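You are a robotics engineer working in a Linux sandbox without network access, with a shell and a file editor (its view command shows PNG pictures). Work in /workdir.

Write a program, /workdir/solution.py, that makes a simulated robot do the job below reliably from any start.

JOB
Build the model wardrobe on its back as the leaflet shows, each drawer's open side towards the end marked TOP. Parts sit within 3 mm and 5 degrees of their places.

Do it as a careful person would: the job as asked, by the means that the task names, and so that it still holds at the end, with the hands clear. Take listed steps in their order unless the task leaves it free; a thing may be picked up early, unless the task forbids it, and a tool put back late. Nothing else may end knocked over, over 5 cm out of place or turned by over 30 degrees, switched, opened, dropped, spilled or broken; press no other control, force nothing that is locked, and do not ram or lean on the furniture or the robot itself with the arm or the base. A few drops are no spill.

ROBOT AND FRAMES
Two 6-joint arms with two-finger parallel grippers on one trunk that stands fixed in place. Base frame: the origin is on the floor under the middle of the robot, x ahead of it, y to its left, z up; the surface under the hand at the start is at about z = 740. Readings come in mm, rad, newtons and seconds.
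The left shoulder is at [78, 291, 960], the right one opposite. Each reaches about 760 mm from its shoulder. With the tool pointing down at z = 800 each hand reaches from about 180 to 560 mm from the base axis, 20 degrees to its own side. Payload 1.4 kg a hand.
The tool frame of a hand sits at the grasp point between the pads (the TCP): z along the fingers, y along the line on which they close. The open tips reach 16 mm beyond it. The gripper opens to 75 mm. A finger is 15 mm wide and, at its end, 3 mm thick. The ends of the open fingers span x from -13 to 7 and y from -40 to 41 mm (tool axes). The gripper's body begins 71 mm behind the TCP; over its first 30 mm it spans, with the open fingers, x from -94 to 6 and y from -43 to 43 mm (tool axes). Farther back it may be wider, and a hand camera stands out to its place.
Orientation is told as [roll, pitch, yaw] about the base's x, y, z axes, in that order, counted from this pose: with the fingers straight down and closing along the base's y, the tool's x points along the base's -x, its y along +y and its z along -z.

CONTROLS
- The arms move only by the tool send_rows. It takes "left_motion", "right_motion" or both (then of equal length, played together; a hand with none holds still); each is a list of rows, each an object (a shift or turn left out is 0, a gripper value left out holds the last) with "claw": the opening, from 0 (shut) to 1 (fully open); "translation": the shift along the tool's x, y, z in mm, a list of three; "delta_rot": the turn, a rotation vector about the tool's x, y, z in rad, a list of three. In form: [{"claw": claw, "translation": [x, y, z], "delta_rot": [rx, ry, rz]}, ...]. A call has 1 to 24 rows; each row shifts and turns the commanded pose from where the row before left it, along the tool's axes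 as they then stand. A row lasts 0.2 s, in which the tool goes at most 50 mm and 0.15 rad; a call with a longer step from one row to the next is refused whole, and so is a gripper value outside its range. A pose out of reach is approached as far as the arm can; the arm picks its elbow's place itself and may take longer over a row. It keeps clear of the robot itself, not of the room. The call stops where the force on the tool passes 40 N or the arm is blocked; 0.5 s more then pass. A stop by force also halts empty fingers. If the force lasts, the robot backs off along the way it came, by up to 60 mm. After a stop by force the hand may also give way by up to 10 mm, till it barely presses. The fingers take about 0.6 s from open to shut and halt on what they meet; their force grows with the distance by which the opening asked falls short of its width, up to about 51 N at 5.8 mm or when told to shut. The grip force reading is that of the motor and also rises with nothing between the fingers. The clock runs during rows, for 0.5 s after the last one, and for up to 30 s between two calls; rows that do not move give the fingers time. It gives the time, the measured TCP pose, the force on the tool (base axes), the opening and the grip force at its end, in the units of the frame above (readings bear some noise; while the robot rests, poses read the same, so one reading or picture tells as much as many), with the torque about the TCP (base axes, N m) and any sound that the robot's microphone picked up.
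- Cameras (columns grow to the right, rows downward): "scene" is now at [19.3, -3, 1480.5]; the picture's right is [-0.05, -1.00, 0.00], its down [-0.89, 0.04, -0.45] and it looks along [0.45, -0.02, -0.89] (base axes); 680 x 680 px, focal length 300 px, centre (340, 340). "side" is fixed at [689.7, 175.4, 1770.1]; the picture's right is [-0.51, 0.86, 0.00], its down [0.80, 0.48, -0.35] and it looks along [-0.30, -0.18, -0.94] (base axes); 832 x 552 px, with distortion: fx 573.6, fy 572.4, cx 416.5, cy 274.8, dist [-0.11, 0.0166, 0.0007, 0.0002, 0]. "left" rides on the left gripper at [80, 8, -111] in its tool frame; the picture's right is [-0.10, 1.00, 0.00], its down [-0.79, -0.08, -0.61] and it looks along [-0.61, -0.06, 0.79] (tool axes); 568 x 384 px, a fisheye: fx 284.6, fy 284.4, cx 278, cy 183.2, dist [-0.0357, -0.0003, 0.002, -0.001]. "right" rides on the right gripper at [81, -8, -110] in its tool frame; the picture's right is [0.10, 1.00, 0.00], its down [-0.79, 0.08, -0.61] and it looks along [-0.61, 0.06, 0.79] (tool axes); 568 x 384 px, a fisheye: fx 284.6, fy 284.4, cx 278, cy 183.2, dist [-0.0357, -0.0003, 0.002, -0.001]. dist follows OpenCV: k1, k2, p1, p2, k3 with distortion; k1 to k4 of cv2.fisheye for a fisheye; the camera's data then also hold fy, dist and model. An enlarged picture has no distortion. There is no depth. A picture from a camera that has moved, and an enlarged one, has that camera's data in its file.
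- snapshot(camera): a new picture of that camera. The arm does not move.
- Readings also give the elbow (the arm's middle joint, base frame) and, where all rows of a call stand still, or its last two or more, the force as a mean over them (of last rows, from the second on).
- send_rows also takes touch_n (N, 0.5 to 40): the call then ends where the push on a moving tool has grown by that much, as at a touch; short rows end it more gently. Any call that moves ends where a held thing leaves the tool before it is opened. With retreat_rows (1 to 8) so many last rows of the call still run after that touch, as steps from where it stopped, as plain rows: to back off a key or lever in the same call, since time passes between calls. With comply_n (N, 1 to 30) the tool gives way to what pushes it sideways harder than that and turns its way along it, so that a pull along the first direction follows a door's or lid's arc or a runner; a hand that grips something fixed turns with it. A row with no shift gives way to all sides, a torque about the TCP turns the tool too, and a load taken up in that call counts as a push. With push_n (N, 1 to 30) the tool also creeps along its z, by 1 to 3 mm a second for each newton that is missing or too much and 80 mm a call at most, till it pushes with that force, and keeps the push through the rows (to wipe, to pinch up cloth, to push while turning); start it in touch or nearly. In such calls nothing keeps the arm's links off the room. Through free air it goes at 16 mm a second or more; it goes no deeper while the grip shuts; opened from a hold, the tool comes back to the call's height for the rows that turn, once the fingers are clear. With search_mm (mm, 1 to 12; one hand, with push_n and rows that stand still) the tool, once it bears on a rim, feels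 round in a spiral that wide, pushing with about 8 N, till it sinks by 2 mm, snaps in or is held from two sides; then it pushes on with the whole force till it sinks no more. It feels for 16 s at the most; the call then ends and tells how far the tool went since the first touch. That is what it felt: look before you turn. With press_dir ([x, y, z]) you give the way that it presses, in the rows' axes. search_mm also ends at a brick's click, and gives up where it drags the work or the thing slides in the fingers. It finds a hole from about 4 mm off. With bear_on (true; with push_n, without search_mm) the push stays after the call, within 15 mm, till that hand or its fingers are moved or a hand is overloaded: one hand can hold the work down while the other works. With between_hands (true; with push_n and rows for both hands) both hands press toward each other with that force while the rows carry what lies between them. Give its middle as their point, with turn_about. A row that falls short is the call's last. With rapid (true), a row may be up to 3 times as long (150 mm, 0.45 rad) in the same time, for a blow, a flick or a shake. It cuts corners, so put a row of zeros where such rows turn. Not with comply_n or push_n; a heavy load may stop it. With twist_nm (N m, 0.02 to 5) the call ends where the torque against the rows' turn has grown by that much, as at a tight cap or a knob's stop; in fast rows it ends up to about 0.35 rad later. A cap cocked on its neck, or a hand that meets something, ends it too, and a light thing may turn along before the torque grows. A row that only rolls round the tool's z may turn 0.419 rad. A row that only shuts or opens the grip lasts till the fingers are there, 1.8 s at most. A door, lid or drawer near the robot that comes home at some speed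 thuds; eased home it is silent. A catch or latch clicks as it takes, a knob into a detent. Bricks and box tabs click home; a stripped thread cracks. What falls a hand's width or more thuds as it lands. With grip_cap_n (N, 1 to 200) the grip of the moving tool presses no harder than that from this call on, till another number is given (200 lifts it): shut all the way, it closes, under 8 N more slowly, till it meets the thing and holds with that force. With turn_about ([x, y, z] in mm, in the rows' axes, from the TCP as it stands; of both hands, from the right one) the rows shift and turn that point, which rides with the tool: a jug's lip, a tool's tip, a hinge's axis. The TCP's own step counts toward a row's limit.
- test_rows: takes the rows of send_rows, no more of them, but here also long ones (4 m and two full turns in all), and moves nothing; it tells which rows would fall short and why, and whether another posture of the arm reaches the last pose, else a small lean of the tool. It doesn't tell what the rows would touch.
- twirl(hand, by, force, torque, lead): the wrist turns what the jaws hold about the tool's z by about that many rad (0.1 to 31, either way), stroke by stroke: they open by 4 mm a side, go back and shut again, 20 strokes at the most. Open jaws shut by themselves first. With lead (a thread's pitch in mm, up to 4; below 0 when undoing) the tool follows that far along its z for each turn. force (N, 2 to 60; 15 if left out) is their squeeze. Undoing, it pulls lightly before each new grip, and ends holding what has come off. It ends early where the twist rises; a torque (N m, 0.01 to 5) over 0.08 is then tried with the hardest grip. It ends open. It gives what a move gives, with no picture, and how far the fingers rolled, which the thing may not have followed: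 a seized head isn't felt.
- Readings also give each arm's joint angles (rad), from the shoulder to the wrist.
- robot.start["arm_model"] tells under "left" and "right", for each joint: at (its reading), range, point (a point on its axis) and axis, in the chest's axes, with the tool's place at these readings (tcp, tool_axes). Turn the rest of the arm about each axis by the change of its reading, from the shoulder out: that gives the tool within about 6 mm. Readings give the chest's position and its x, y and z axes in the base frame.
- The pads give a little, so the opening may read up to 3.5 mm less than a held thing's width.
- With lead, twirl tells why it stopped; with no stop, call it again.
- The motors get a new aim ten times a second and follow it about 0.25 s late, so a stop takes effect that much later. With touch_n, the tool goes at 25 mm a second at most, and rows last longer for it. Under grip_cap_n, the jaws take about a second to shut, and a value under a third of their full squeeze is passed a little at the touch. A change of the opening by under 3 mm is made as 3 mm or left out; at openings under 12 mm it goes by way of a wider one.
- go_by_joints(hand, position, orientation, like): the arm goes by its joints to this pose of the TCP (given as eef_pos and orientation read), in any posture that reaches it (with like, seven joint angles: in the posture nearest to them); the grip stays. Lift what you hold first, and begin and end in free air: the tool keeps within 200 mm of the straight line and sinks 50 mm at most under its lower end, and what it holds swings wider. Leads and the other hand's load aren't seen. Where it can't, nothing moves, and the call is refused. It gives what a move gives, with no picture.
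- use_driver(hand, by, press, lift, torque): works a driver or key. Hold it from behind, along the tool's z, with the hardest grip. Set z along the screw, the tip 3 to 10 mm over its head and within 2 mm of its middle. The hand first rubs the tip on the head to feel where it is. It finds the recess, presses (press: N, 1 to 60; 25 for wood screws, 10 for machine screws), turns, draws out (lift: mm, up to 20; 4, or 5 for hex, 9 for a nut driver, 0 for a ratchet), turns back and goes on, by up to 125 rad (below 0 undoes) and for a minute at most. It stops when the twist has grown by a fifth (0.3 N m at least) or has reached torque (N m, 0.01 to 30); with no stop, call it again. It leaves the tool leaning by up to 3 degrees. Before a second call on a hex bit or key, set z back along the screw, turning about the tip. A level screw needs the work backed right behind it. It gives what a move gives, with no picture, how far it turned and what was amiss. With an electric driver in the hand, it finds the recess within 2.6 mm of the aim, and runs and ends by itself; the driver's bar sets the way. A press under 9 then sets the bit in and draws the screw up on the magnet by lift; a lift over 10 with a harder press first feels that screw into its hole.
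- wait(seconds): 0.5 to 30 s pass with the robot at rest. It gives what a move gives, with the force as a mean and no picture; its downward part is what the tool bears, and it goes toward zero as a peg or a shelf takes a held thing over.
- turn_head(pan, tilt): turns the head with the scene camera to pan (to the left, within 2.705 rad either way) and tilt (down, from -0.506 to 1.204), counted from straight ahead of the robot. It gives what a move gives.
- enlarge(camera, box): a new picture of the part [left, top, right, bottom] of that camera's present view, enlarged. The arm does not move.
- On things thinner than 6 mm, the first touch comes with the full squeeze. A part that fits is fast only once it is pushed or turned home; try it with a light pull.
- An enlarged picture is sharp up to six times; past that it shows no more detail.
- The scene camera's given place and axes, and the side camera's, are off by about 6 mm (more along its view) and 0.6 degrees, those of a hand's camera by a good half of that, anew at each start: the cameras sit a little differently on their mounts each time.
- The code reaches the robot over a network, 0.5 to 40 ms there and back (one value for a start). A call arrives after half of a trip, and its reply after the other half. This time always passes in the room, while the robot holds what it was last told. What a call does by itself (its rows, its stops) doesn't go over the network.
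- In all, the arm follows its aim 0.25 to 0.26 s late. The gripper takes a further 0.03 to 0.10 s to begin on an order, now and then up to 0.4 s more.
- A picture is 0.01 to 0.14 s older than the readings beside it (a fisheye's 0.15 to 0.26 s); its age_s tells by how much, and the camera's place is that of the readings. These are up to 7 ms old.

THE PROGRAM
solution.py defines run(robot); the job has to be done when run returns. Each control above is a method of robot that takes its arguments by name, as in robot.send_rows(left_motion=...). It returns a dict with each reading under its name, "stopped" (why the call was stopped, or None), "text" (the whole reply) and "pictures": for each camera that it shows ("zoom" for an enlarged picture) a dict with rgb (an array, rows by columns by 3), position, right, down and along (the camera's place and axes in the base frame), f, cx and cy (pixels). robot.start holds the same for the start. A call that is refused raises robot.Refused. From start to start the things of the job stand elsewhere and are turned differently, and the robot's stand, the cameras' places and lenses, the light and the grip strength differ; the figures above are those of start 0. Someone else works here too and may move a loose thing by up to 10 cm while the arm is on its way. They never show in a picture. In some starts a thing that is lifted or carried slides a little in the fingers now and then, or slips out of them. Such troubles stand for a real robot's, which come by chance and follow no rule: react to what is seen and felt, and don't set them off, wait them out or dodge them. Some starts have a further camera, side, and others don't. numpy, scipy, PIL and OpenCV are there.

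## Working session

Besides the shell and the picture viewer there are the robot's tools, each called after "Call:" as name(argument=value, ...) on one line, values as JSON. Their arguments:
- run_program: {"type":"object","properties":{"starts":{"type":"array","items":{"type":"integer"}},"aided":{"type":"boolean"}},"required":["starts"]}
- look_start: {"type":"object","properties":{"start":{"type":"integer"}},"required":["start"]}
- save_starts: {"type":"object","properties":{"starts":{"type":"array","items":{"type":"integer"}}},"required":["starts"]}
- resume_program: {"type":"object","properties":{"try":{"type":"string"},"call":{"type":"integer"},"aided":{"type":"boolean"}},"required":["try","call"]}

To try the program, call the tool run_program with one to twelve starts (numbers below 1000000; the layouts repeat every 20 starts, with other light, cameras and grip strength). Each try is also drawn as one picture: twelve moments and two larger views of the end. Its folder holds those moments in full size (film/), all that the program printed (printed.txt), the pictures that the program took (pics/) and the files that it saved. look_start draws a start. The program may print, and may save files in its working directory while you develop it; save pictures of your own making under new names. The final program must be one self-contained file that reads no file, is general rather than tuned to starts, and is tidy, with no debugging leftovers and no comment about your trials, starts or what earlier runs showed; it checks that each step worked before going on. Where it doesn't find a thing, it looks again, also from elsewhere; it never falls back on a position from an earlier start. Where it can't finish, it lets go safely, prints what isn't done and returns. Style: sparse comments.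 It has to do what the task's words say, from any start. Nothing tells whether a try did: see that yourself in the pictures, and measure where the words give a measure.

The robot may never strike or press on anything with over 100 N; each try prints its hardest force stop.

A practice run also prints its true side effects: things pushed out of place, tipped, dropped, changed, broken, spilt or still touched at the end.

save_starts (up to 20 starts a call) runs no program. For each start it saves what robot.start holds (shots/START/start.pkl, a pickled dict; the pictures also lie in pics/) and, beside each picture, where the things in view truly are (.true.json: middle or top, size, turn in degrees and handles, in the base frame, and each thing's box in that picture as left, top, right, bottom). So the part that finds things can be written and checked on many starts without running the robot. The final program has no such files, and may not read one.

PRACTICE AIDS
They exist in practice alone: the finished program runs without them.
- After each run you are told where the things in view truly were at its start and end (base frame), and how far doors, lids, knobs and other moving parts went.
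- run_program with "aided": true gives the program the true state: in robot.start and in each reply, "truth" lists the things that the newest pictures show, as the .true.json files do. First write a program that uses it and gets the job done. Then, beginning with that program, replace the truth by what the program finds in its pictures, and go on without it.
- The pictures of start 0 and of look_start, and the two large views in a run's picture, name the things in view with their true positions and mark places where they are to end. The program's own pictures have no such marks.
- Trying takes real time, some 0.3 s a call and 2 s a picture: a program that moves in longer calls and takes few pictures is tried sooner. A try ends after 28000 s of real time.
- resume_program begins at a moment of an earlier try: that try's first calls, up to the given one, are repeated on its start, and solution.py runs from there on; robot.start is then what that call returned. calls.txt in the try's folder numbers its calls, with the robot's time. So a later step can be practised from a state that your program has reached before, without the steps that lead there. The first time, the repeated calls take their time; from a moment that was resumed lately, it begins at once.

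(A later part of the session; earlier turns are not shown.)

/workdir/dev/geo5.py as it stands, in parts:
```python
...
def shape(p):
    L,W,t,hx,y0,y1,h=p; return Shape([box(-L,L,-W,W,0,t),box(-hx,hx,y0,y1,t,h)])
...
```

View /tmp/a.png

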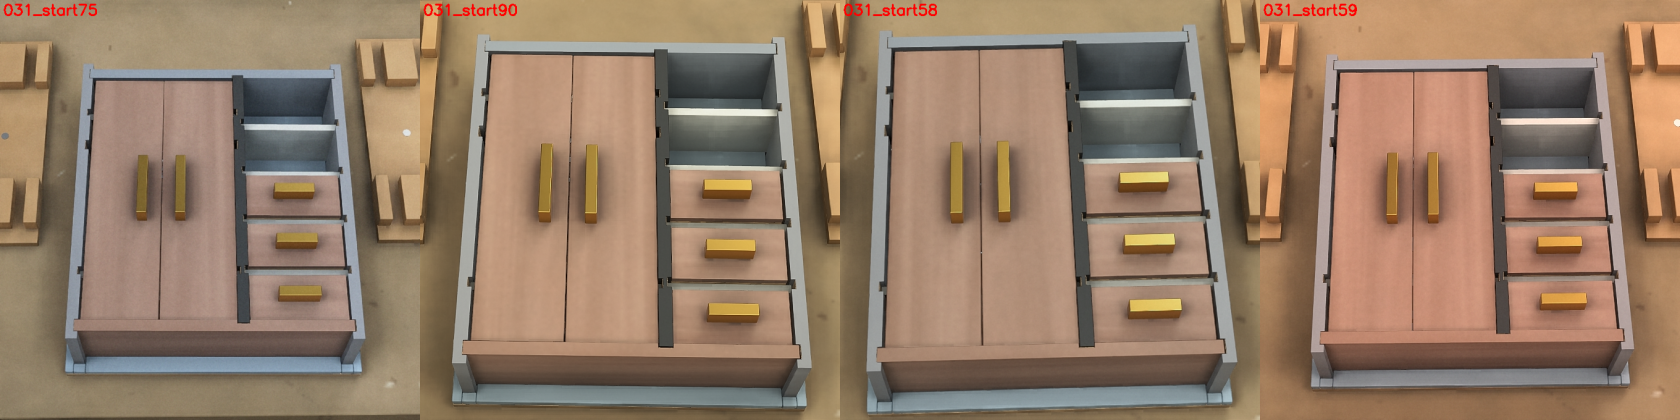

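Call:
run_program(starts=[60,61,62,63,64,65,67,109])

```text
start 60: the program ran to its end; ended at 1480 s after 1180 calls; force stops 0; side effects: none; picture: runs/032_start60/film.png
truly, at the start (base frame, mm): grooved back panel middle [381.0, -9.0, 747.0], turned -90.0 degrees; hanging bay side middle [413.0, 145.0, 782.0], turned -90.0 degrees; drawer bay side middle [413.0, -225.0, 782.0], turned -90.0 degrees; model floor board middle [413.0, 185.0, 782.0], turned -90.0 degrees; model roof board middle [413.0, 225.0, 782.0], turned -90.0 degrees; model divider middle [413.0, -185.0, 782.0], turned -90.0 degrees; model clothes rail middle [415.0, 414.0, 762.0], turned -90.0 degrees; long model shelf middle [337.0, 265.0, 774.0], turned -90.0 degrees; long model shelf middle [489.0, 265.0, 774.0], turned -90.0 degrees; short model shelf middle [340.0, -265.0, 774.0], turned -90.0 degrees; short model shelf middle [486.0, -265.0, 774.0], turned -90.0 degrees; short model shelf middle [340.0, -305.0, 774.0], turned -90.0 degrees; short model shelf middle [486.0, -305.0, 774.0], turned -90.0 degrees; model drawer insert middle [367.0, -440.0, 776.0], turned 172.0 degrees; model drawer insert middle [607.0, -302.0, 776.0], turned -42.0 degrees; model drawer insert middle [533.0, -401.0, 776.0], turned 132.0 degrees
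truly, at the end (base frame, mm): grooved back panel middle [362.0, -17.0, 747.0], turned -88.0 degrees; hanging bay side middle [359.0, 91.0, 782.0], turned -88.0 degrees; drawer bay side middle [365.0, -125.0, 782.0], turned -88.0 degrees; model floor board middle [248.0, -20.0, 782.0], turned 2.0 degrees; model roof board middle [477.0, -14.0, 782.0], turned 2.0 degrees; model divider middle [363.0, -39.0, 782.0], turned -88.0 degrees; model clothes rail middle [404.0, 27.0, 788.0], turned -179.0 degrees; long model shelf middle [436.0, 28.0, 781.0], turned -178.0 degrees; long model shelf middle [291.0, 24.0, 781.0], turned -178.0 degrees; short model shelf middle [429.0, -80.0, 781.0], turned 1.0 degrees; short model shelf middle [339.0, -82.0, 781.0], turned 2.0 degrees; short model shelf middle [383.0, -81.0, 781.0], turned 1.0 degrees; short model shelf middle [295.0, -83.0, 781.0], turned 2.0 degrees; model drawer insert middle [361.0, -81.0, 791.0], turned -88.0 degrees; model drawer insert middle [273.0, -84.0, 791.0], turned -88.0 degrees; model drawer insert middle [316.0, -82.0, 791.0], turned -88.0 degrees
The wardrobe is built.

start 61: the program ran to its end; ended at 1422 s after 1158 calls; force stops 0; side effects: none; picture: runs/032_start61/film.png
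truly, at the start (base frame, mm): grooved back panel middle [439.0, -18.0, 747.0], turned -93.0 degrees; hanging bay side middle [463.0, 145.0, 782.0], turned -90.0 degrees; drawer bay side middle [463.0, -225.0, 782.0], turned -90.0 degrees; model floor board middle [463.0, 185.0, 782.0], turned -90.0 degrees; model roof board middle [463.0, 225.0, 782.0], turned -90.0 degrees; model divider middle [463.0, -185.0, 782.0], turned -90.0 degrees; model clothes rail middle [465.0, 414.0, 762.0], turned -90.0 degrees; long model shelf middle [387.0, 265.0, 774.0], turned -90.0 degrees; long model shelf middle [539.0, 265.0, 774.0], turned -90.0 degrees; short model shelf middle [390.0, -265.0, 774.0], turned -90.0 degrees; short model shelf middle [536.0, -265.0, 774.0], turned -90.0 degrees; short model shelf middle [390.0, -305.0, 774.0], turned -90.0 degrees; short model shelf middle [536.0, -305.0, 774.0], turned -90.0 degrees; model drawer insert middle [328.0, -390.0, 776.0], turned -14.0 degrees; model drawer insert middle [297.0, -496.0, 776.0], turned -133.0 degrees; model drawer insert middle [621.0, -510.0, 776.0], turned 111.0 degrees
truly, at the end (base frame, mm): grooved back panel middle [361.0, -23.0, 747.0], turned -94.0 degrees; hanging bay side middle [368.0, 85.0, 782.0], turned -94.0 degrees; drawer bay side middle [354.0, -130.0, 782.0], turned -94.0 degrees; model floor board middle [247.0, -15.0, 782.0], turned -4.0 degrees; model roof board middle [475.0, -30.0, 782.0], turned -4.0 degrees; model divider middle [359.0, -44.0, 782.0], turned -94.0 degrees; model clothes rail middle [406.0, 18.0, 788.0], turned 176.0 degrees; long model shelf middle [438.0, 16.0, 781.0], turned 176.0 degrees; long model shelf middle [294.0, 25.0, 781.0], turned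 176.0 degrees; short model shelf middle [422.0, -91.0, 781.0], turned -4.0 degrees; short model shelf middle [288.0, -82.0, 781.0], turned -4.0 degrees; short model shelf middle [376.0, -88.0, 781.0], turned -4.0 degrees; short model shelf middle [332.0, -85.0, 781.0], turned -4.0 degrees; model drawer insert middle [353.0, -86.0, 791.0], turned -94.0 degrees; model drawer insert middle [309.0, -84.0, 791.0], turned -93.0 degrees; model drawer insert middle [266.0, -81.0, 791.0], turned -93.0 degrees
The wardrobe is built.

start 62: the program ran to its end; ended at 1484 s after 1193 calls; force stops 0; side effects: none; picture: runs/032_start62/film.png
truly, at the start (base frame, mm): grooved back panel middle [401.0, -31.0, 747.0], turned -89.0 degrees; hanging bay side middle [413.0, 145.0, 782.0], turned -90.0 degrees; drawer bay side middle [413.0, -225.0, 782.0], turned -90.0 degrees; model floor board middle [413.0, 185.0, 782.0], turned -90.0 degrees; model roof board middle [413.0, 225.0, 782.0], turned -90.0 degrees; model divider middle [413.0, -185.0, 782.0], turned -90.0 degrees; model clothes rail middle [415.0, 414.0, 762.0], turned -90.0 degrees; long model shelf middle [337.0, 265.0, 774.0], turned -90.0 degrees; long model shelf middle [489.0, 265.0, 774.0], turned -90.0 degrees; short model shelf middle [340.0, -265.0, 774.0], turned -90.0 degrees; short model shelf middle [486.0, -265.0, 774.0], turned -90.0 degrees; short model shelf middle [340.0, -305.0, 774.0], turned -90.0 degrees; short model shelf middle [486.0, -305.0, 774.0], turned -90.0 degrees; model drawer insert middle [306.0, -481.0, 776.0], turned 105.0 degrees; model drawer insert middle [432.0, -382.0, 776.0], turned -173.0 degrees; model drawer insert middle [391.0,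 -475.0, 776.0], turned -73.0 degrees
truly, at the end (base frame, mm): grooved back panel middle [372.0, -27.0, 747.0], turned -90.0 degrees; hanging bay side middle [371.0, 81.0, 782.0], turned -90.0 degrees; drawer bay side middle [372.0, -135.0, 782.0], turned -90.0 degrees; model floor board middle [257.0, -27.0, 782.0], turned 0.0 degrees; model roof board middle [486.0, -26.0, 782.0], turned 0.0 degrees; model divider middle [372.0, -49.0, 782.0], turned -90.0 degrees; model clothes rail middle [415.0, 16.0, 788.0], turned -179.0 degrees; long model shelf middle [302.0, 16.0, 781.0], turned -179.0 degrees; long model shelf middle [447.0, 16.0, 781.0], turned -179.0 degrees; short model shelf middle [437.0, -91.0, 781.0], turned 0.0 degrees; short model shelf middle [347.0, -91.0, 781.0], turned 0.0 degrees; short model shelf middle [391.0, -91.0, 781.0], turned 0.0 degrees; short model shelf middle [303.0, -92.0, 781.0], turned 0.0 degrees; model drawer insert middle [369.0, -91.0, 791.0], turned -90.0 degrees; model drawer insert middle [281.0, -92.0, 791.0], turned -89.0 degrees; model drawer insert middle [325.0, -91.0, 791.0], turned -90.0 degrees
The wardrobe is built.

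start 63: the program ran to its end; ended at 1477 s after 1232 calls; force stops 0; side effects: none; picture: runs/032_start63/film.png
truly, at the start (base frame, mm): grooved back panel middle [435.0, -29.0, 747.0], turned -86.0 degrees; hanging bay side middle [463.0, 145.0, 782.0], turned -90.0 degrees; drawer bay side middle [463.0, -225.0, 782.0], turned -90.0 degrees; model floor board middle [463.0, 185.0, 782.0], turned -90.0 degrees; model roof board middle [463.0, 225.0, 782.0], turned -90.0 degrees; model divider middle [463.0, -185.0, 782.0], turned -90.0 degrees; model clothes rail middle [465.0, 414.0, 762.0], turned -90.0 degrees; long model shelf middle [387.0, 265.0, 774.0], turned -90.0 degrees; long model shelf middle [539.0, 265.0, 774.0], turned -90.0 degrees; short model shelf middle [390.0, -265.0, 774.0], turned -90.0 degrees; short model shelf middle [536.0, -265.0, 774.0], turned -90.0 degrees; short model shelf middle [390.0, -305.0, 774.0], turned -90.0 degrees; short model shelf middle [536.0, -305.0, 774.0], turned -90.0 degrees; model drawer insert middle [279.0, -270.0, 776.0], turned 143.0 degrees; model drawer insert middle [351.0, -470.0, 776.0], turned -80.0 degrees; model drawer insert middle [501.0, -401.0, 776.0], turned 92.0 degrees
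truly, at the end (base frame, mm): grooved back panel middle [370.0, -26.0, 747.0], turned -86.0 degrees; hanging bay side middle [362.0, 81.0, 782.0], turned -86.0 degrees; drawer bay side middle [377.0, -134.0, 782.0], turned -86.0 degrees; model floor board middle [255.0, -34.0, 782.0], turned 4.0 degrees; model roof board middle [484.0, -19.0, 782.0], turned 4.0 degrees; model divider middle [372.0, -48.0, 782.0], turned -86.0 degrees; model clothes rail middle [410.0, 19.0, 788.0], turned -176.0 degrees; long model shelf middle [442.0, 22.0, 781.0], turned -176.0 degrees; long model shelf middle [297.0, 12.0, 781.0], turned -176.0 degrees; short model shelf middle [439.0, -86.0, 781.0], turned 4.0 degrees; short model shelf middle [349.0, -93.0, 781.0], turned 4.0 degrees; short model shelf middle [393.0, -90.0, 781.0], turned 4.0 degrees; short model shelf middle [305.0, -96.0, 781.0], turned 4.0 degrees; model drawer insert middle [327.0, -94.0, 791.0], turned -86.0 degrees; model drawer insert middle [283.0, -97.0, 791.0], turned -86.0 degrees; model drawer insert middle [371.0, -91.0, 791.0], turned -86.0 degrees
Setback: the right arm stopped in row 9 (right hand): the held thing left the tool; the commanded pose is now the measured one.
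The wardrobe is built.

start 64: the program ran to its end; ended at 1527 s after 1282 calls; force stops 0; side effects: none; picture: runs/032_start64/film.png
truly, at the start (base frame, mm): grooved back panel middle [422.0, -31.0, 747.0], turned -88.0 degrees; hanging bay side middle [463.0, 145.0, 782.0], turned -90.0 degrees; drawer bay side middle [463.0, -225.0, 782.0], turned -90.0 degrees; model floor board middle [463.0, 185.0, 782.0], turned -90.0 degrees; model roof board middle [463.0, 225.0, 782.0], turned -90.0 degrees; model divider middle [463.0, -185.0, 782.0], turned -90.0 degrees; model clothes rail middle [465.0, 414.0, 762.0], turned -90.0 degrees; long model shelf middle [387.0, 265.0, 774.0], turned -90.0 degrees; long model shelf middle [539.0, 265.0, 774.0], turned -90.0 degrees; short model shelf middle [390.0, -265.0, 774.0], turned -90.0 degrees; short model shelf middle [536.0, -265.0, 774.0], turned -90.0 degrees; short model shelf middle [390.0, -305.0, 774.0], turned -90.0 degrees; short model shelf middle [536.0, -305.0, 774.0], turned -90.0 degrees; model drawer insert middle [330.0, -355.0, 776.0], turned 169.0 degrees; model drawer insert middle [550.0, -390.0, 776.0], turned -39.0 degrees; model drawer insert middle [442.0, -536.0, 776.0], turned 41.0 degrees
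truly, at the end (base frame, mm): grooved back panel middle [365.0, -29.0, 747.0], turned -89.0 degrees; hanging bay side middle [362.0, 79.0, 782.0], turned -89.0 degrees; drawer bay side middle [367.0, -136.0, 782.0], turned -89.0 degrees; model floor board middle [250.0, -31.0, 782.0], turned 1.0 degrees; model roof board middle [479.0, -26.0, 782.0], turned 1.0 degrees; model divider middle [366.0, -51.0, 782.0], turned -89.0 degrees; model clothes rail middle [407.0, 15.0, 788.0], turned -179.0 degrees; long model shelf middle [439.0, 16.0, 781.0], turned -178.0 degrees; long model shelf middle [294.0, 13.0, 781.0], turned -178.0 degrees; short model shelf middle [432.0, -92.0, 781.0], turned 1.0 degrees; short model shelf middle [297.0, -95.0, 781.0], turned 1.0 degrees; short model shelf middle [386.0, -93.0, 781.0], turned 1.0 degrees; short model shelf middle [341.0, -94.0, 781.0], turned 1.0 degrees; model drawer insert middle [363.0, -93.0, 791.0], turned -88.0 degrees; model drawer insert middle [319.0, -94.0, 791.0], turned -88.0 degrees; model drawer insert middle [275.0, -96.0, 791.0], turned -88.0 degrees
Setback: the left arm stopped in row 5 (left hand): the held thing left the tool; the commanded pose is now the measured one.
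Setback: the right arm stopped in row 9 (right hand): the held thing left the tool; the commanded pose is now the measured one.
The wardrobe is built.

start 65: the program ran to its end; ended at 1752 s after 1363 calls; force stops 0; side effects: none; picture: runs/032_start65/film.png
truly, at the start (base frame, mm): grooved back panel middle [396.0, -29.0, 747.0], turned -89.0 degrees; hanging bay side middle [463.0, 145.0, 782.0], turned -90.0 degrees; drawer bay side middle [463.0, -225.0, 782.0], turned -90.0 degrees; model floor board middle [463.0, 185.0, 782.0], turned -90.0 degrees; model roof board middle [463.0, 225.0, 782.0], turned -90.0 degrees; model divider middle [463.0, -185.0, 782.0], turned -90.0 degrees; model clothes rail middle [465.0, 414.0, 762.0], turned -90.0 degrees; long model shelf middle [387.0, 265.0, 774.0], turned -90.0 degrees; long model shelf middle [539.0, 265.0, 774.0], turned -90.0 degrees; short model shelf middle [390.0, -265.0, 774.0], turned -90.0 degrees; short model shelf middle [536.0, -265.0, 774.0], turned -90.0 degrees; short model shelf middle [390.0, -305.0, 774.0], turned -90.0 degrees; short model shelf middle [536.0, -305.0, 774.0], turned -90.0 degrees; model drawer insert middle [341.0, -535.0, 776.0], turned -76.0 degrees; model drawer insert middle [527.0, -534.0, 776.0], turned 89.0 degrees; model drawer insert middle [646.0, -450.0, 776.0], turned -45.0 degrees
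truly, at the end (base frame, mm): grooved back panel middle [360.0, -25.0, 747.0], turned -90.0 degrees; hanging bay side middle [359.0, 82.0, 782.0], turned -90.0 degrees; drawer bay side middle [361.0, -133.0, 782.0], turned -90.0 degrees; model floor board middle [246.0, -26.0, 782.0], turned 0.0 degrees; model roof board middle [475.0, -24.0, 782.0], turned 0.0 degrees; model divider middle [360.0, -47.0, 782.0], turned -90.0 degrees; model clothes rail middle [402.0, 18.0, 788.0], turned -180.0 degrees; long model shelf middle [435.0, 18.0, 781.0], turned -180.0 degrees; long model shelf middle [290.0, 17.0, 781.0], turned -180.0 degrees; short model shelf middle [425.0, -89.0, 781.0], turned 0.0 degrees; short model shelf middle [291.0, -90.0, 781.0], turned 1.0 degrees; short model shelf middle [379.0, -90.0, 781.0], turned 0.0 degrees; short model shelf middle [335.0, -90.0, 781.0], turned 0.0 degrees; model drawer insert middle [357.0, -90.0, 791.0], turned -90.0 degrees; model drawer insert middle [313.0, -90.0, 791.0], turned -89.0 degrees; model drawer insert middle [269.0, -90.0, 791.0], turned -89.0 degrees
Setback: the drawer side leans.
Setback: the hand camera's picture doesn't match the bench.
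The wardrobe is built.

start 67: the program ran to its end; ended at 1742 s after 1390 calls; force stops 0; side effects: none; picture: runs/032_start67/film.png
truly, at the start (base frame, mm): grooved back panel middle [404.0, -13.0, 747.0], turned -93.0 degrees; hanging bay side middle [413.0, 145.0, 782.0], turned -90.0 degrees; drawer bay side middle [413.0, -225.0, 782.0], turned -90.0 degrees; model floor board middle [413.0, 185.0, 782.0], turned -90.0 degrees; model roof board middle [413.0, 225.0, 782.0], turned -90.0 degrees; model divider middle [413.0, -185.0, 782.0], turned -90.0 degrees; model clothes rail middle [415.0, 414.0, 762.0], turned -90.0 degrees; long model shelf middle [337.0, 265.0, 774.0], turned -90.0 degrees; long model shelf middle [489.0, 265.0, 774.0], turned -90.0 degrees; short model shelf middle [340.0, -265.0, 774.0], turned -90.0 degrees; short model shelf middle [486.0, -265.0, 774.0], turned -90.0 degrees; short model shelf middle [340.0, -305.0, 774.0], turned -90.0 degrees; short model shelf middle [486.0, -305.0, 774.0], turned -90.0 degrees; model drawer insert middle [493.0, -524.0, 776.0], turned 65.0 degrees; model drawer insert middle [383.0, -366.0, 776.0], turned 53.0 degrees; model drawer insert middle [627.0, -317.0, 776.0], turned -59.0 degrees
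truly, at the end (base frame, mm): grooved back panel middle [359.0, -21.0, 747.0], turned -92.0 degrees; hanging bay side middle [364.0, 87.0, 782.0], turned -92.0 degrees; drawer bay side middle [354.0, -129.0, 782.0], turned -92.0 degrees; model floor board middle [245.0, -16.0, 782.0], turned -2.0 degrees; model roof board middle [474.0, -26.0, 782.0], turned -2.0 degrees; model divider middle [358.0, -43.0, 782.0], turned -93.0 degrees; model clothes rail middle [404.0, 20.0, 788.0], turned 177.0 degrees; long model shelf middle [291.0, 25.0, 781.0], turned 178.0 degrees; long model shelf middle [436.0, 19.0, 781.0], turned 178.0 degrees; short model shelf middle [421.0, -88.0, 781.0], turned -3.0 degrees; short model shelf middle [331.0, -84.0, 781.0], turned -3.0 degrees; short model shelf middle [375.0, -86.0, 781.0], turned -3.0 degrees; short model shelf middle [287.0, -82.0, 781.0], turned -3.0 degrees; model drawer insert middle [309.0, -83.0, 791.0], turned -92.0 degrees; model drawer insert middle [353.0, -85.0, 791.0], turned -93.0 degrees; model drawer insert middle [265.0, -81.0, 791.0], turned -92.0 degrees
Setback: the left arm stopped in row 14 (left hand): the held thing left the tool; the commanded pose is now the measured one.
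Setback: the left arm stopped in row 7 (left hand): the held thing left the tool; the commanded pose is now the measured one.
The wardrobe is built.

start 109: the program ran to its end; ended at 1533 s after 1221 calls; force stops 0; side effects: none; picture: runs/032_start109/film.png
truly, at the start (base frame, mm): grooved back panel middle [490.0, -23.0, 747.0], turned 174.0 degrees; hanging bay side middle [463.0, 145.0, 782.0], turned -90.0 degrees; drawer bay side middle [463.0, -225.0, 782.0], turned -90.0 degrees; model floor board middle [463.0, 185.0, 782.0], turned -90.0 degrees; model roof board middle [463.0, 225.0, 782.0], turned -90.0 degrees; model divider middle [463.0, -185.0, 782.0], turned -90.0 degrees; model clothes rail middle [465.0, 414.0, 762.0], turned -90.0 degrees; long model shelf middle [387.0, 265.0, 774.0], turned -90.0 degrees; long model shelf middle [539.0, 265.0, 774.0], turned -90.0 degrees; short model shelf middle [390.0, -265.0, 774.0], turned -90.0 degrees; short model shelf middle [536.0, -265.0, 774.0], turned -90.0 degrees; short model shelf middle [390.0, -305.0, 774.0], turned -90.0 degrees; short model shelf middle [536.0, -305.0, 774.0], turned -90.0 degrees; model drawer insert middle [272.0, -358.0, 776.0], turned -99.0 degrees; model drawer insert middle [492.0, -402.0, 776.0], turned -78.0 degrees; model drawer insert middle [628.0, -310.0, 776.0], turned -109.0 degrees
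truly, at the end (base frame, mm): grooved back panel middle [361.0, -22.0, 747.0], turned 173.0 degrees; hanging bay side middle [468.0, -35.0, 782.0], turned 173.0 degrees; drawer bay side middle [254.0, -10.0, 782.0], turned 173.0 degrees; model floor board middle [374.0, 92.0, 782.0], turned -97.0 degrees; model roof board middle [347.0, -136.0, 782.0], turned -97.0 degrees; model divider middle [339.0, -19.0, 782.0], turned 173.0 degrees; model clothes rail middle [398.0, -69.0, 788.0], turned -97.0 degrees; long model shelf middle [395.0, -102.0, 781.0], turned -97.0 degrees; long model shelf middle [411.0, 42.0, 781.0], turned -97.0 degrees; short model shelf middle [289.0, -79.0, 781.0], turned -96.0 degrees; short model shelf middle [299.0, 10.0, 781.0], turned -96.0 degrees; short model shelf middle [294.0, -33.0, 781.0], turned -96.0 degrees; short model shelf middle [305.0, 54.0, 781.0], turned -96.0 degrees; model drawer insert middle [297.0, -12.0, 791.0], turned 173.0 degrees; model drawer insert middle [302.0, 32.0, 791.0], turned 173.0 degrees; model drawer insert middle [307.0, 75.0, 791.0], turned 173.0 degrees
The wardrobe is built.
```

```bash
cd /workdir && cmp solution.py /tmp/solution_031.py && echo same; wc -l solution.py; OMP_NUM_THREADS=1 timeout 550 python3 dev/doors.py 032_start60 032_start61 032_start62 032_start63 032_start64 032_start65 032_start67 032_start109
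```

```text
same
2557 solution.py
032_start60 support 0.97 | door 0.86 mm 0.3 deg (edges 1.00) | door 2.07 mm 0.5 deg (edges 0.96)
032_start61 support 0.96 | door 0.99 mm 0.7 deg (edges 0.99) | door 2.09 mm 0.5 deg (edges 0.88)
032_start62 support 0.96 | door 0.69 mm 0.5 deg (edges 0.93) | door 1.36 mm 0.8 deg (edges 1.00)
032_start63 support 0.96 | door 1.22 mm 0.4 deg (edges 1.00) | door 1.89 mm 0.4 deg (edges 1.00)
032_start64 support 0.97 | door 0.72 mm 0.4 deg (edges 0.97) | door 1.42 mm 0.3 deg (edges 1.00)
032_start65 support 0.94 | door 0.54 mm 0.6 deg (edges 0.99) | door 1.69 mm 0.1 deg (edges 0.99)
032_start67 support 0.96 | door 0.85 mm 0.3 deg (edges 0.95) | door 2.32 mm 0.5 deg (edges 0.99)
032_start109 support 0.97 | door 1.47 mm 0.4 deg (edges 1.00) | door 1.21 mm 0.6 deg (edges 1.00)
```

View /tmp/a.png

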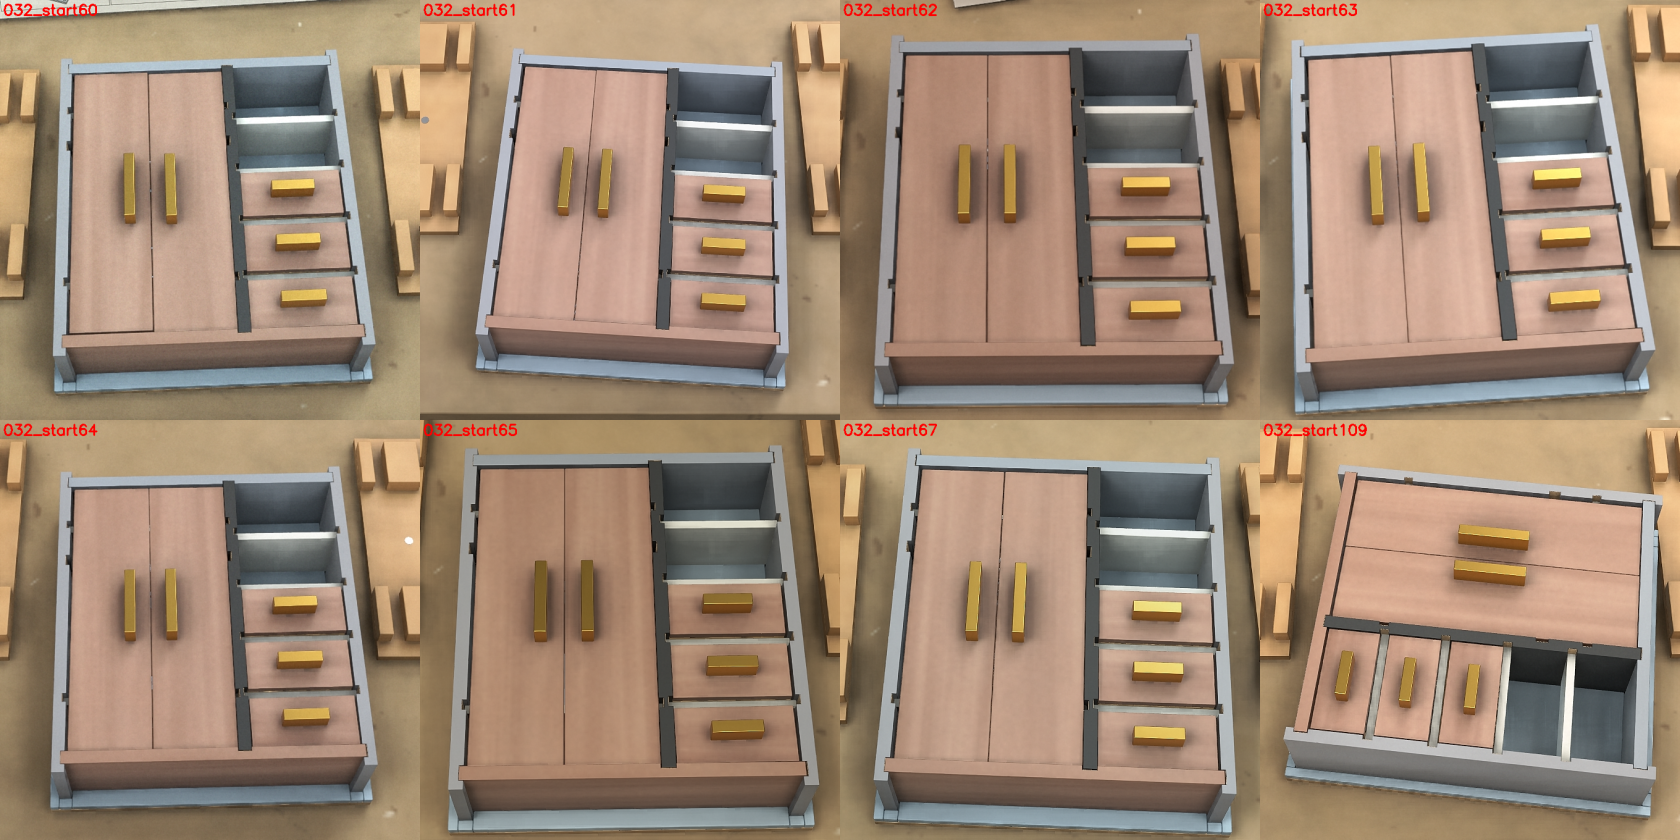

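```bash
cd /workdir && ls; ls -d */032_start* 2>/dev/null; ls $(ls -d */032_start65 | head -1); for d in */032_start*; do echo "== $d"; tail -n 4 $d/printed.txt; done
```

```text
dev
pics
runs
shots
solution.py
src
start0
runs/032_start109
runs/032_start60
runs/032_start61
runs/032_start62
runs/032_start63
runs/032_start64
runs/032_start65
runs/032_start67
calls.txt
film
film.png
pics
printed.txt
solution.py
== runs/032_start109
The wardrobe is built.
== runs/032_start60
The wardrobe is built.
== runs/032_start61
The wardrobe is built.
== runs/032_start62
The wardrobe is built.
== runs/032_start63
Setback: the right arm stopped in row 9 (right hand): the held thing left the tool; the commanded pose is now the measured one.
The wardrobe is built.
== runs/032_start64
Setback: the left arm stopped in row 5 (left hand): the held thing left the tool; the commanded pose is now the measured one.
Setback: the right arm stopped in row 9 (right hand): the held thing left the tool; the commanded pose is now the measured one.
The wardrobe is built.
== runs/032_start65
Setback: the drawer side leans.
Setback: the hand camera's picture doesn't match the bench.
The wardrobe is built.
== runs/032_start67
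Setback: the left arm stopped in row 14 (left hand): the held thing left the tool; the commanded pose is now the measured one.
Setback: the left arm stopped in row 7 (left hand): the held thing left the tool; the commanded pose is now the measured one.
The wardrobe is built.
```

```bash
cd /workdir && cat dev/doors.py; ls runs/032_start60/pics | tail -n 8; ls runs/032_start60/film
```

```text
"""Measure the doors in a run's last head picture of the build, with a fresh model."""
import sys; sys.path.insert(0,'/workdir/dev')
from lib import *
ims=[]
for r in sys.argv[1:]:
    run='/workdir/runs/'+r
    fs=sorted(glob.glob(run+'/pics/*_zoom.png'),key=lambda f:int(f.split('/')[-1].split('_')[0]))
    pic=loadpic(fs[-2]); eye=Frame(camera_pose(pic)); view=View(pic,eye); rng=np.random.default_rng(0)
    c=np.array(pic['position']); h,w=pic['rgb'].shape[:2]
    ray=pic['along']+pic['right']*(w/2-pic['cx'])/pic['f']+pic['down']*(h/2-pic['cy'])/pic['f']; mid=c+ray*(785-c[2])/ray[2]
    best=None
    for yaw in (0,-6,6,90,-90,180,84,96,-84,-96):
        back=Part('back',flat(mid[0],mid[1],740,yaw*DEG)); parts=[back]
        for k,(n,pl) in enumerate(STEPS):
            p=Part(n,pl,back); p.place=pl; p.step=k; parts.append(p)
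        search([view.halved()],parts,parts,{back:sigma((6,6,0.1),(0.1,0.1,3))},rng,45)
        search([view],parts,parts,{back:sigma((2,2,3),(0.3,0.3,1))},rng,30)
        fit=Fit([view],parts,parts,{back:sigma((5,5,8),(0.8,0.8,2))})
        if best is None or fit.support()[0]>best[0]: best=fit.support()[0],parts
        if best[0]>0.6: break
    parts=best[1]; back=parts[0]
    for d in parts[-2:]: search([view],parts[-2:],parts,{d:sigma((1,1.2,0.5),(0.4,0.2,0.3))},rng,20)
    spread={back:sigma((5,5,8),(0.8,0.8,2))}|{p:SEATED.play for p in parts[1:-2]}|{p:sigma((2,2,1),(1,0.5,1)) for p in parts[-2:]}
    fit=Fit([view],parts,parts,spread,{p:p.place for p in parts[1:]})
    print(r,'support %.2f'%fit.support()[0],*['| door %.2f mm %.1f deg (edges %.2f)'%(np.linalg.norm(d.error()[:3]),np.linalg.norm(d.error()[3:])/DEG,fit.support(d)[0]) for d in parts[-2:]],flush=True)
    im=cv2.imread(fs[-2]); cv2.putText(im,r,(5,24),0,.8,(0,0,255),2); ims.append(im)
montage(ims,4,'/tmp/a.png',420)
992_zoom.json
992_zoom.png
993_zoom.json
993_zoom.png
995_zoom.json
995_zoom.png
996_zoom.json
996_zoom.png
00_0s.png
01_69s.png
02_109s.png
03_179s.png
04_261s.png
05_363s.png
06_504s.png
07_694s.png
08_907s.png
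09_1119s.png
10_1310s.png
11_1480s.png
```

View /workdir/runs/032_start60/film.png

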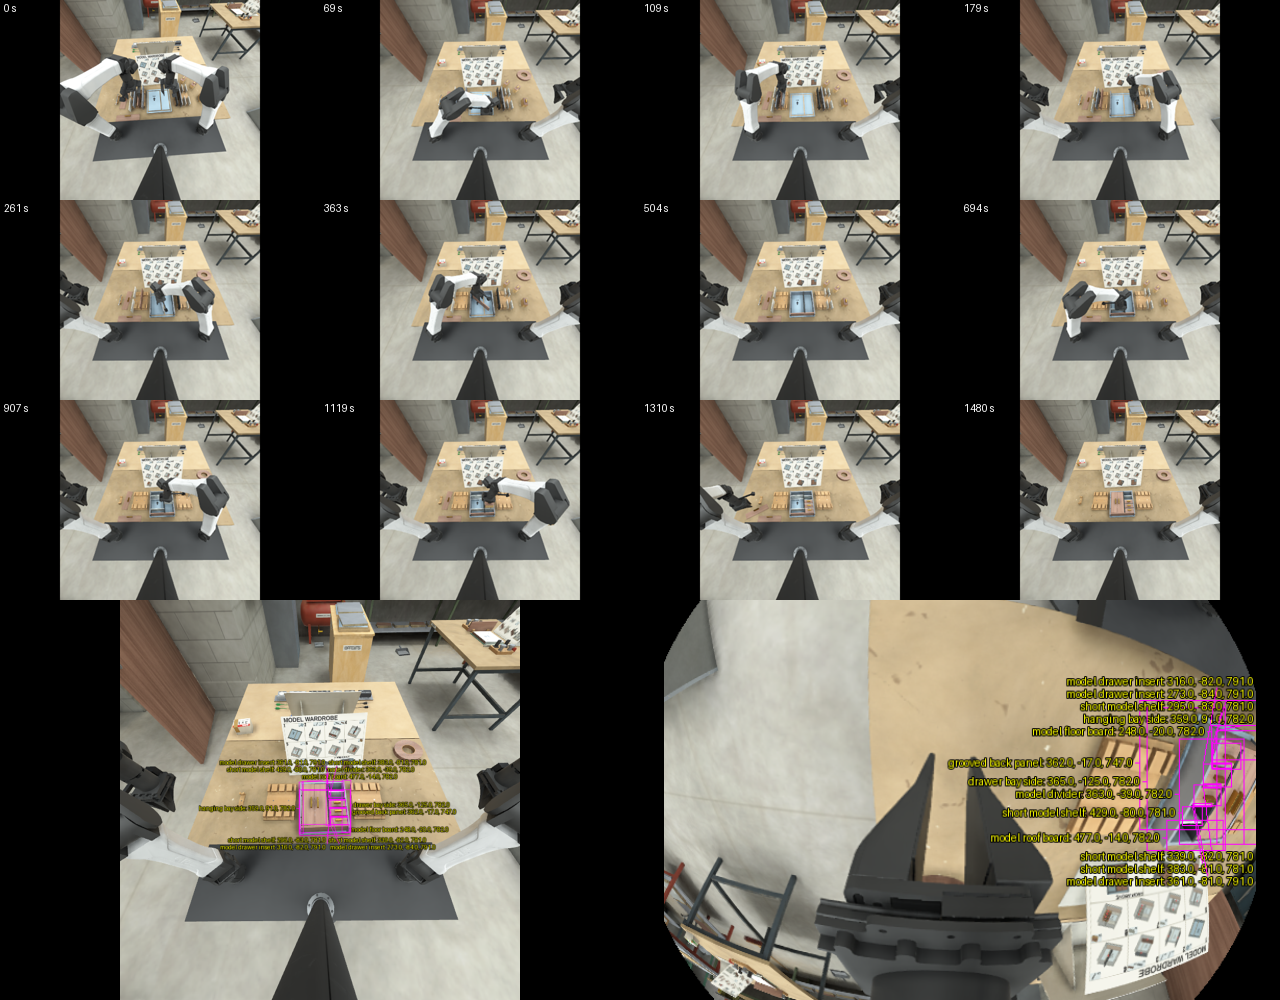

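```bash
cd /workdir && python3 - <<'E'
import glob,cv2,numpy as np
fs=sorted(glob.glob('runs/032_start60/pics/*_zoom.png'),key=lambda f:int(f.split('/')[-1].split('_')[0]))
print(fs[-2:])
ims=[cv2.imread(f) for f in fs[-2:]]
print([i.shape for i in ims])
im=ims[0]
s=1100/im.shape[0]
cv2.imwrite('/tmp/b60.png',cv2.resize(im,None,fx=s,fy=s,interpolation=cv2.INTER_CUBIC))
E
```

```text
['runs/032_start60/pics/1234_zoom.png', 'runs/032_start60/pics/1235_zoom.png']
[(680, 680, 3), (680, 680, 3)]
```

View /tmp/b60.png

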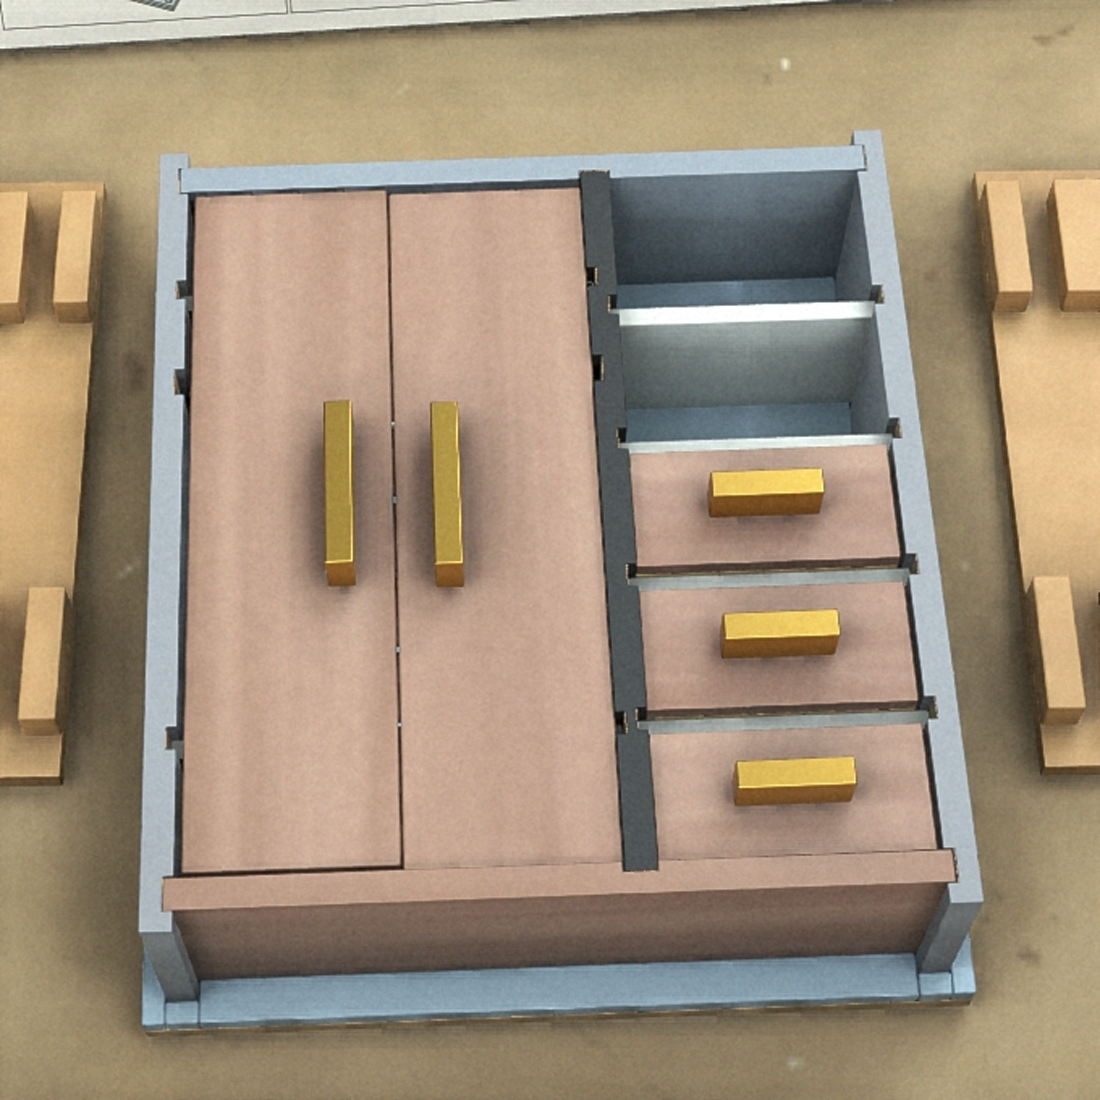

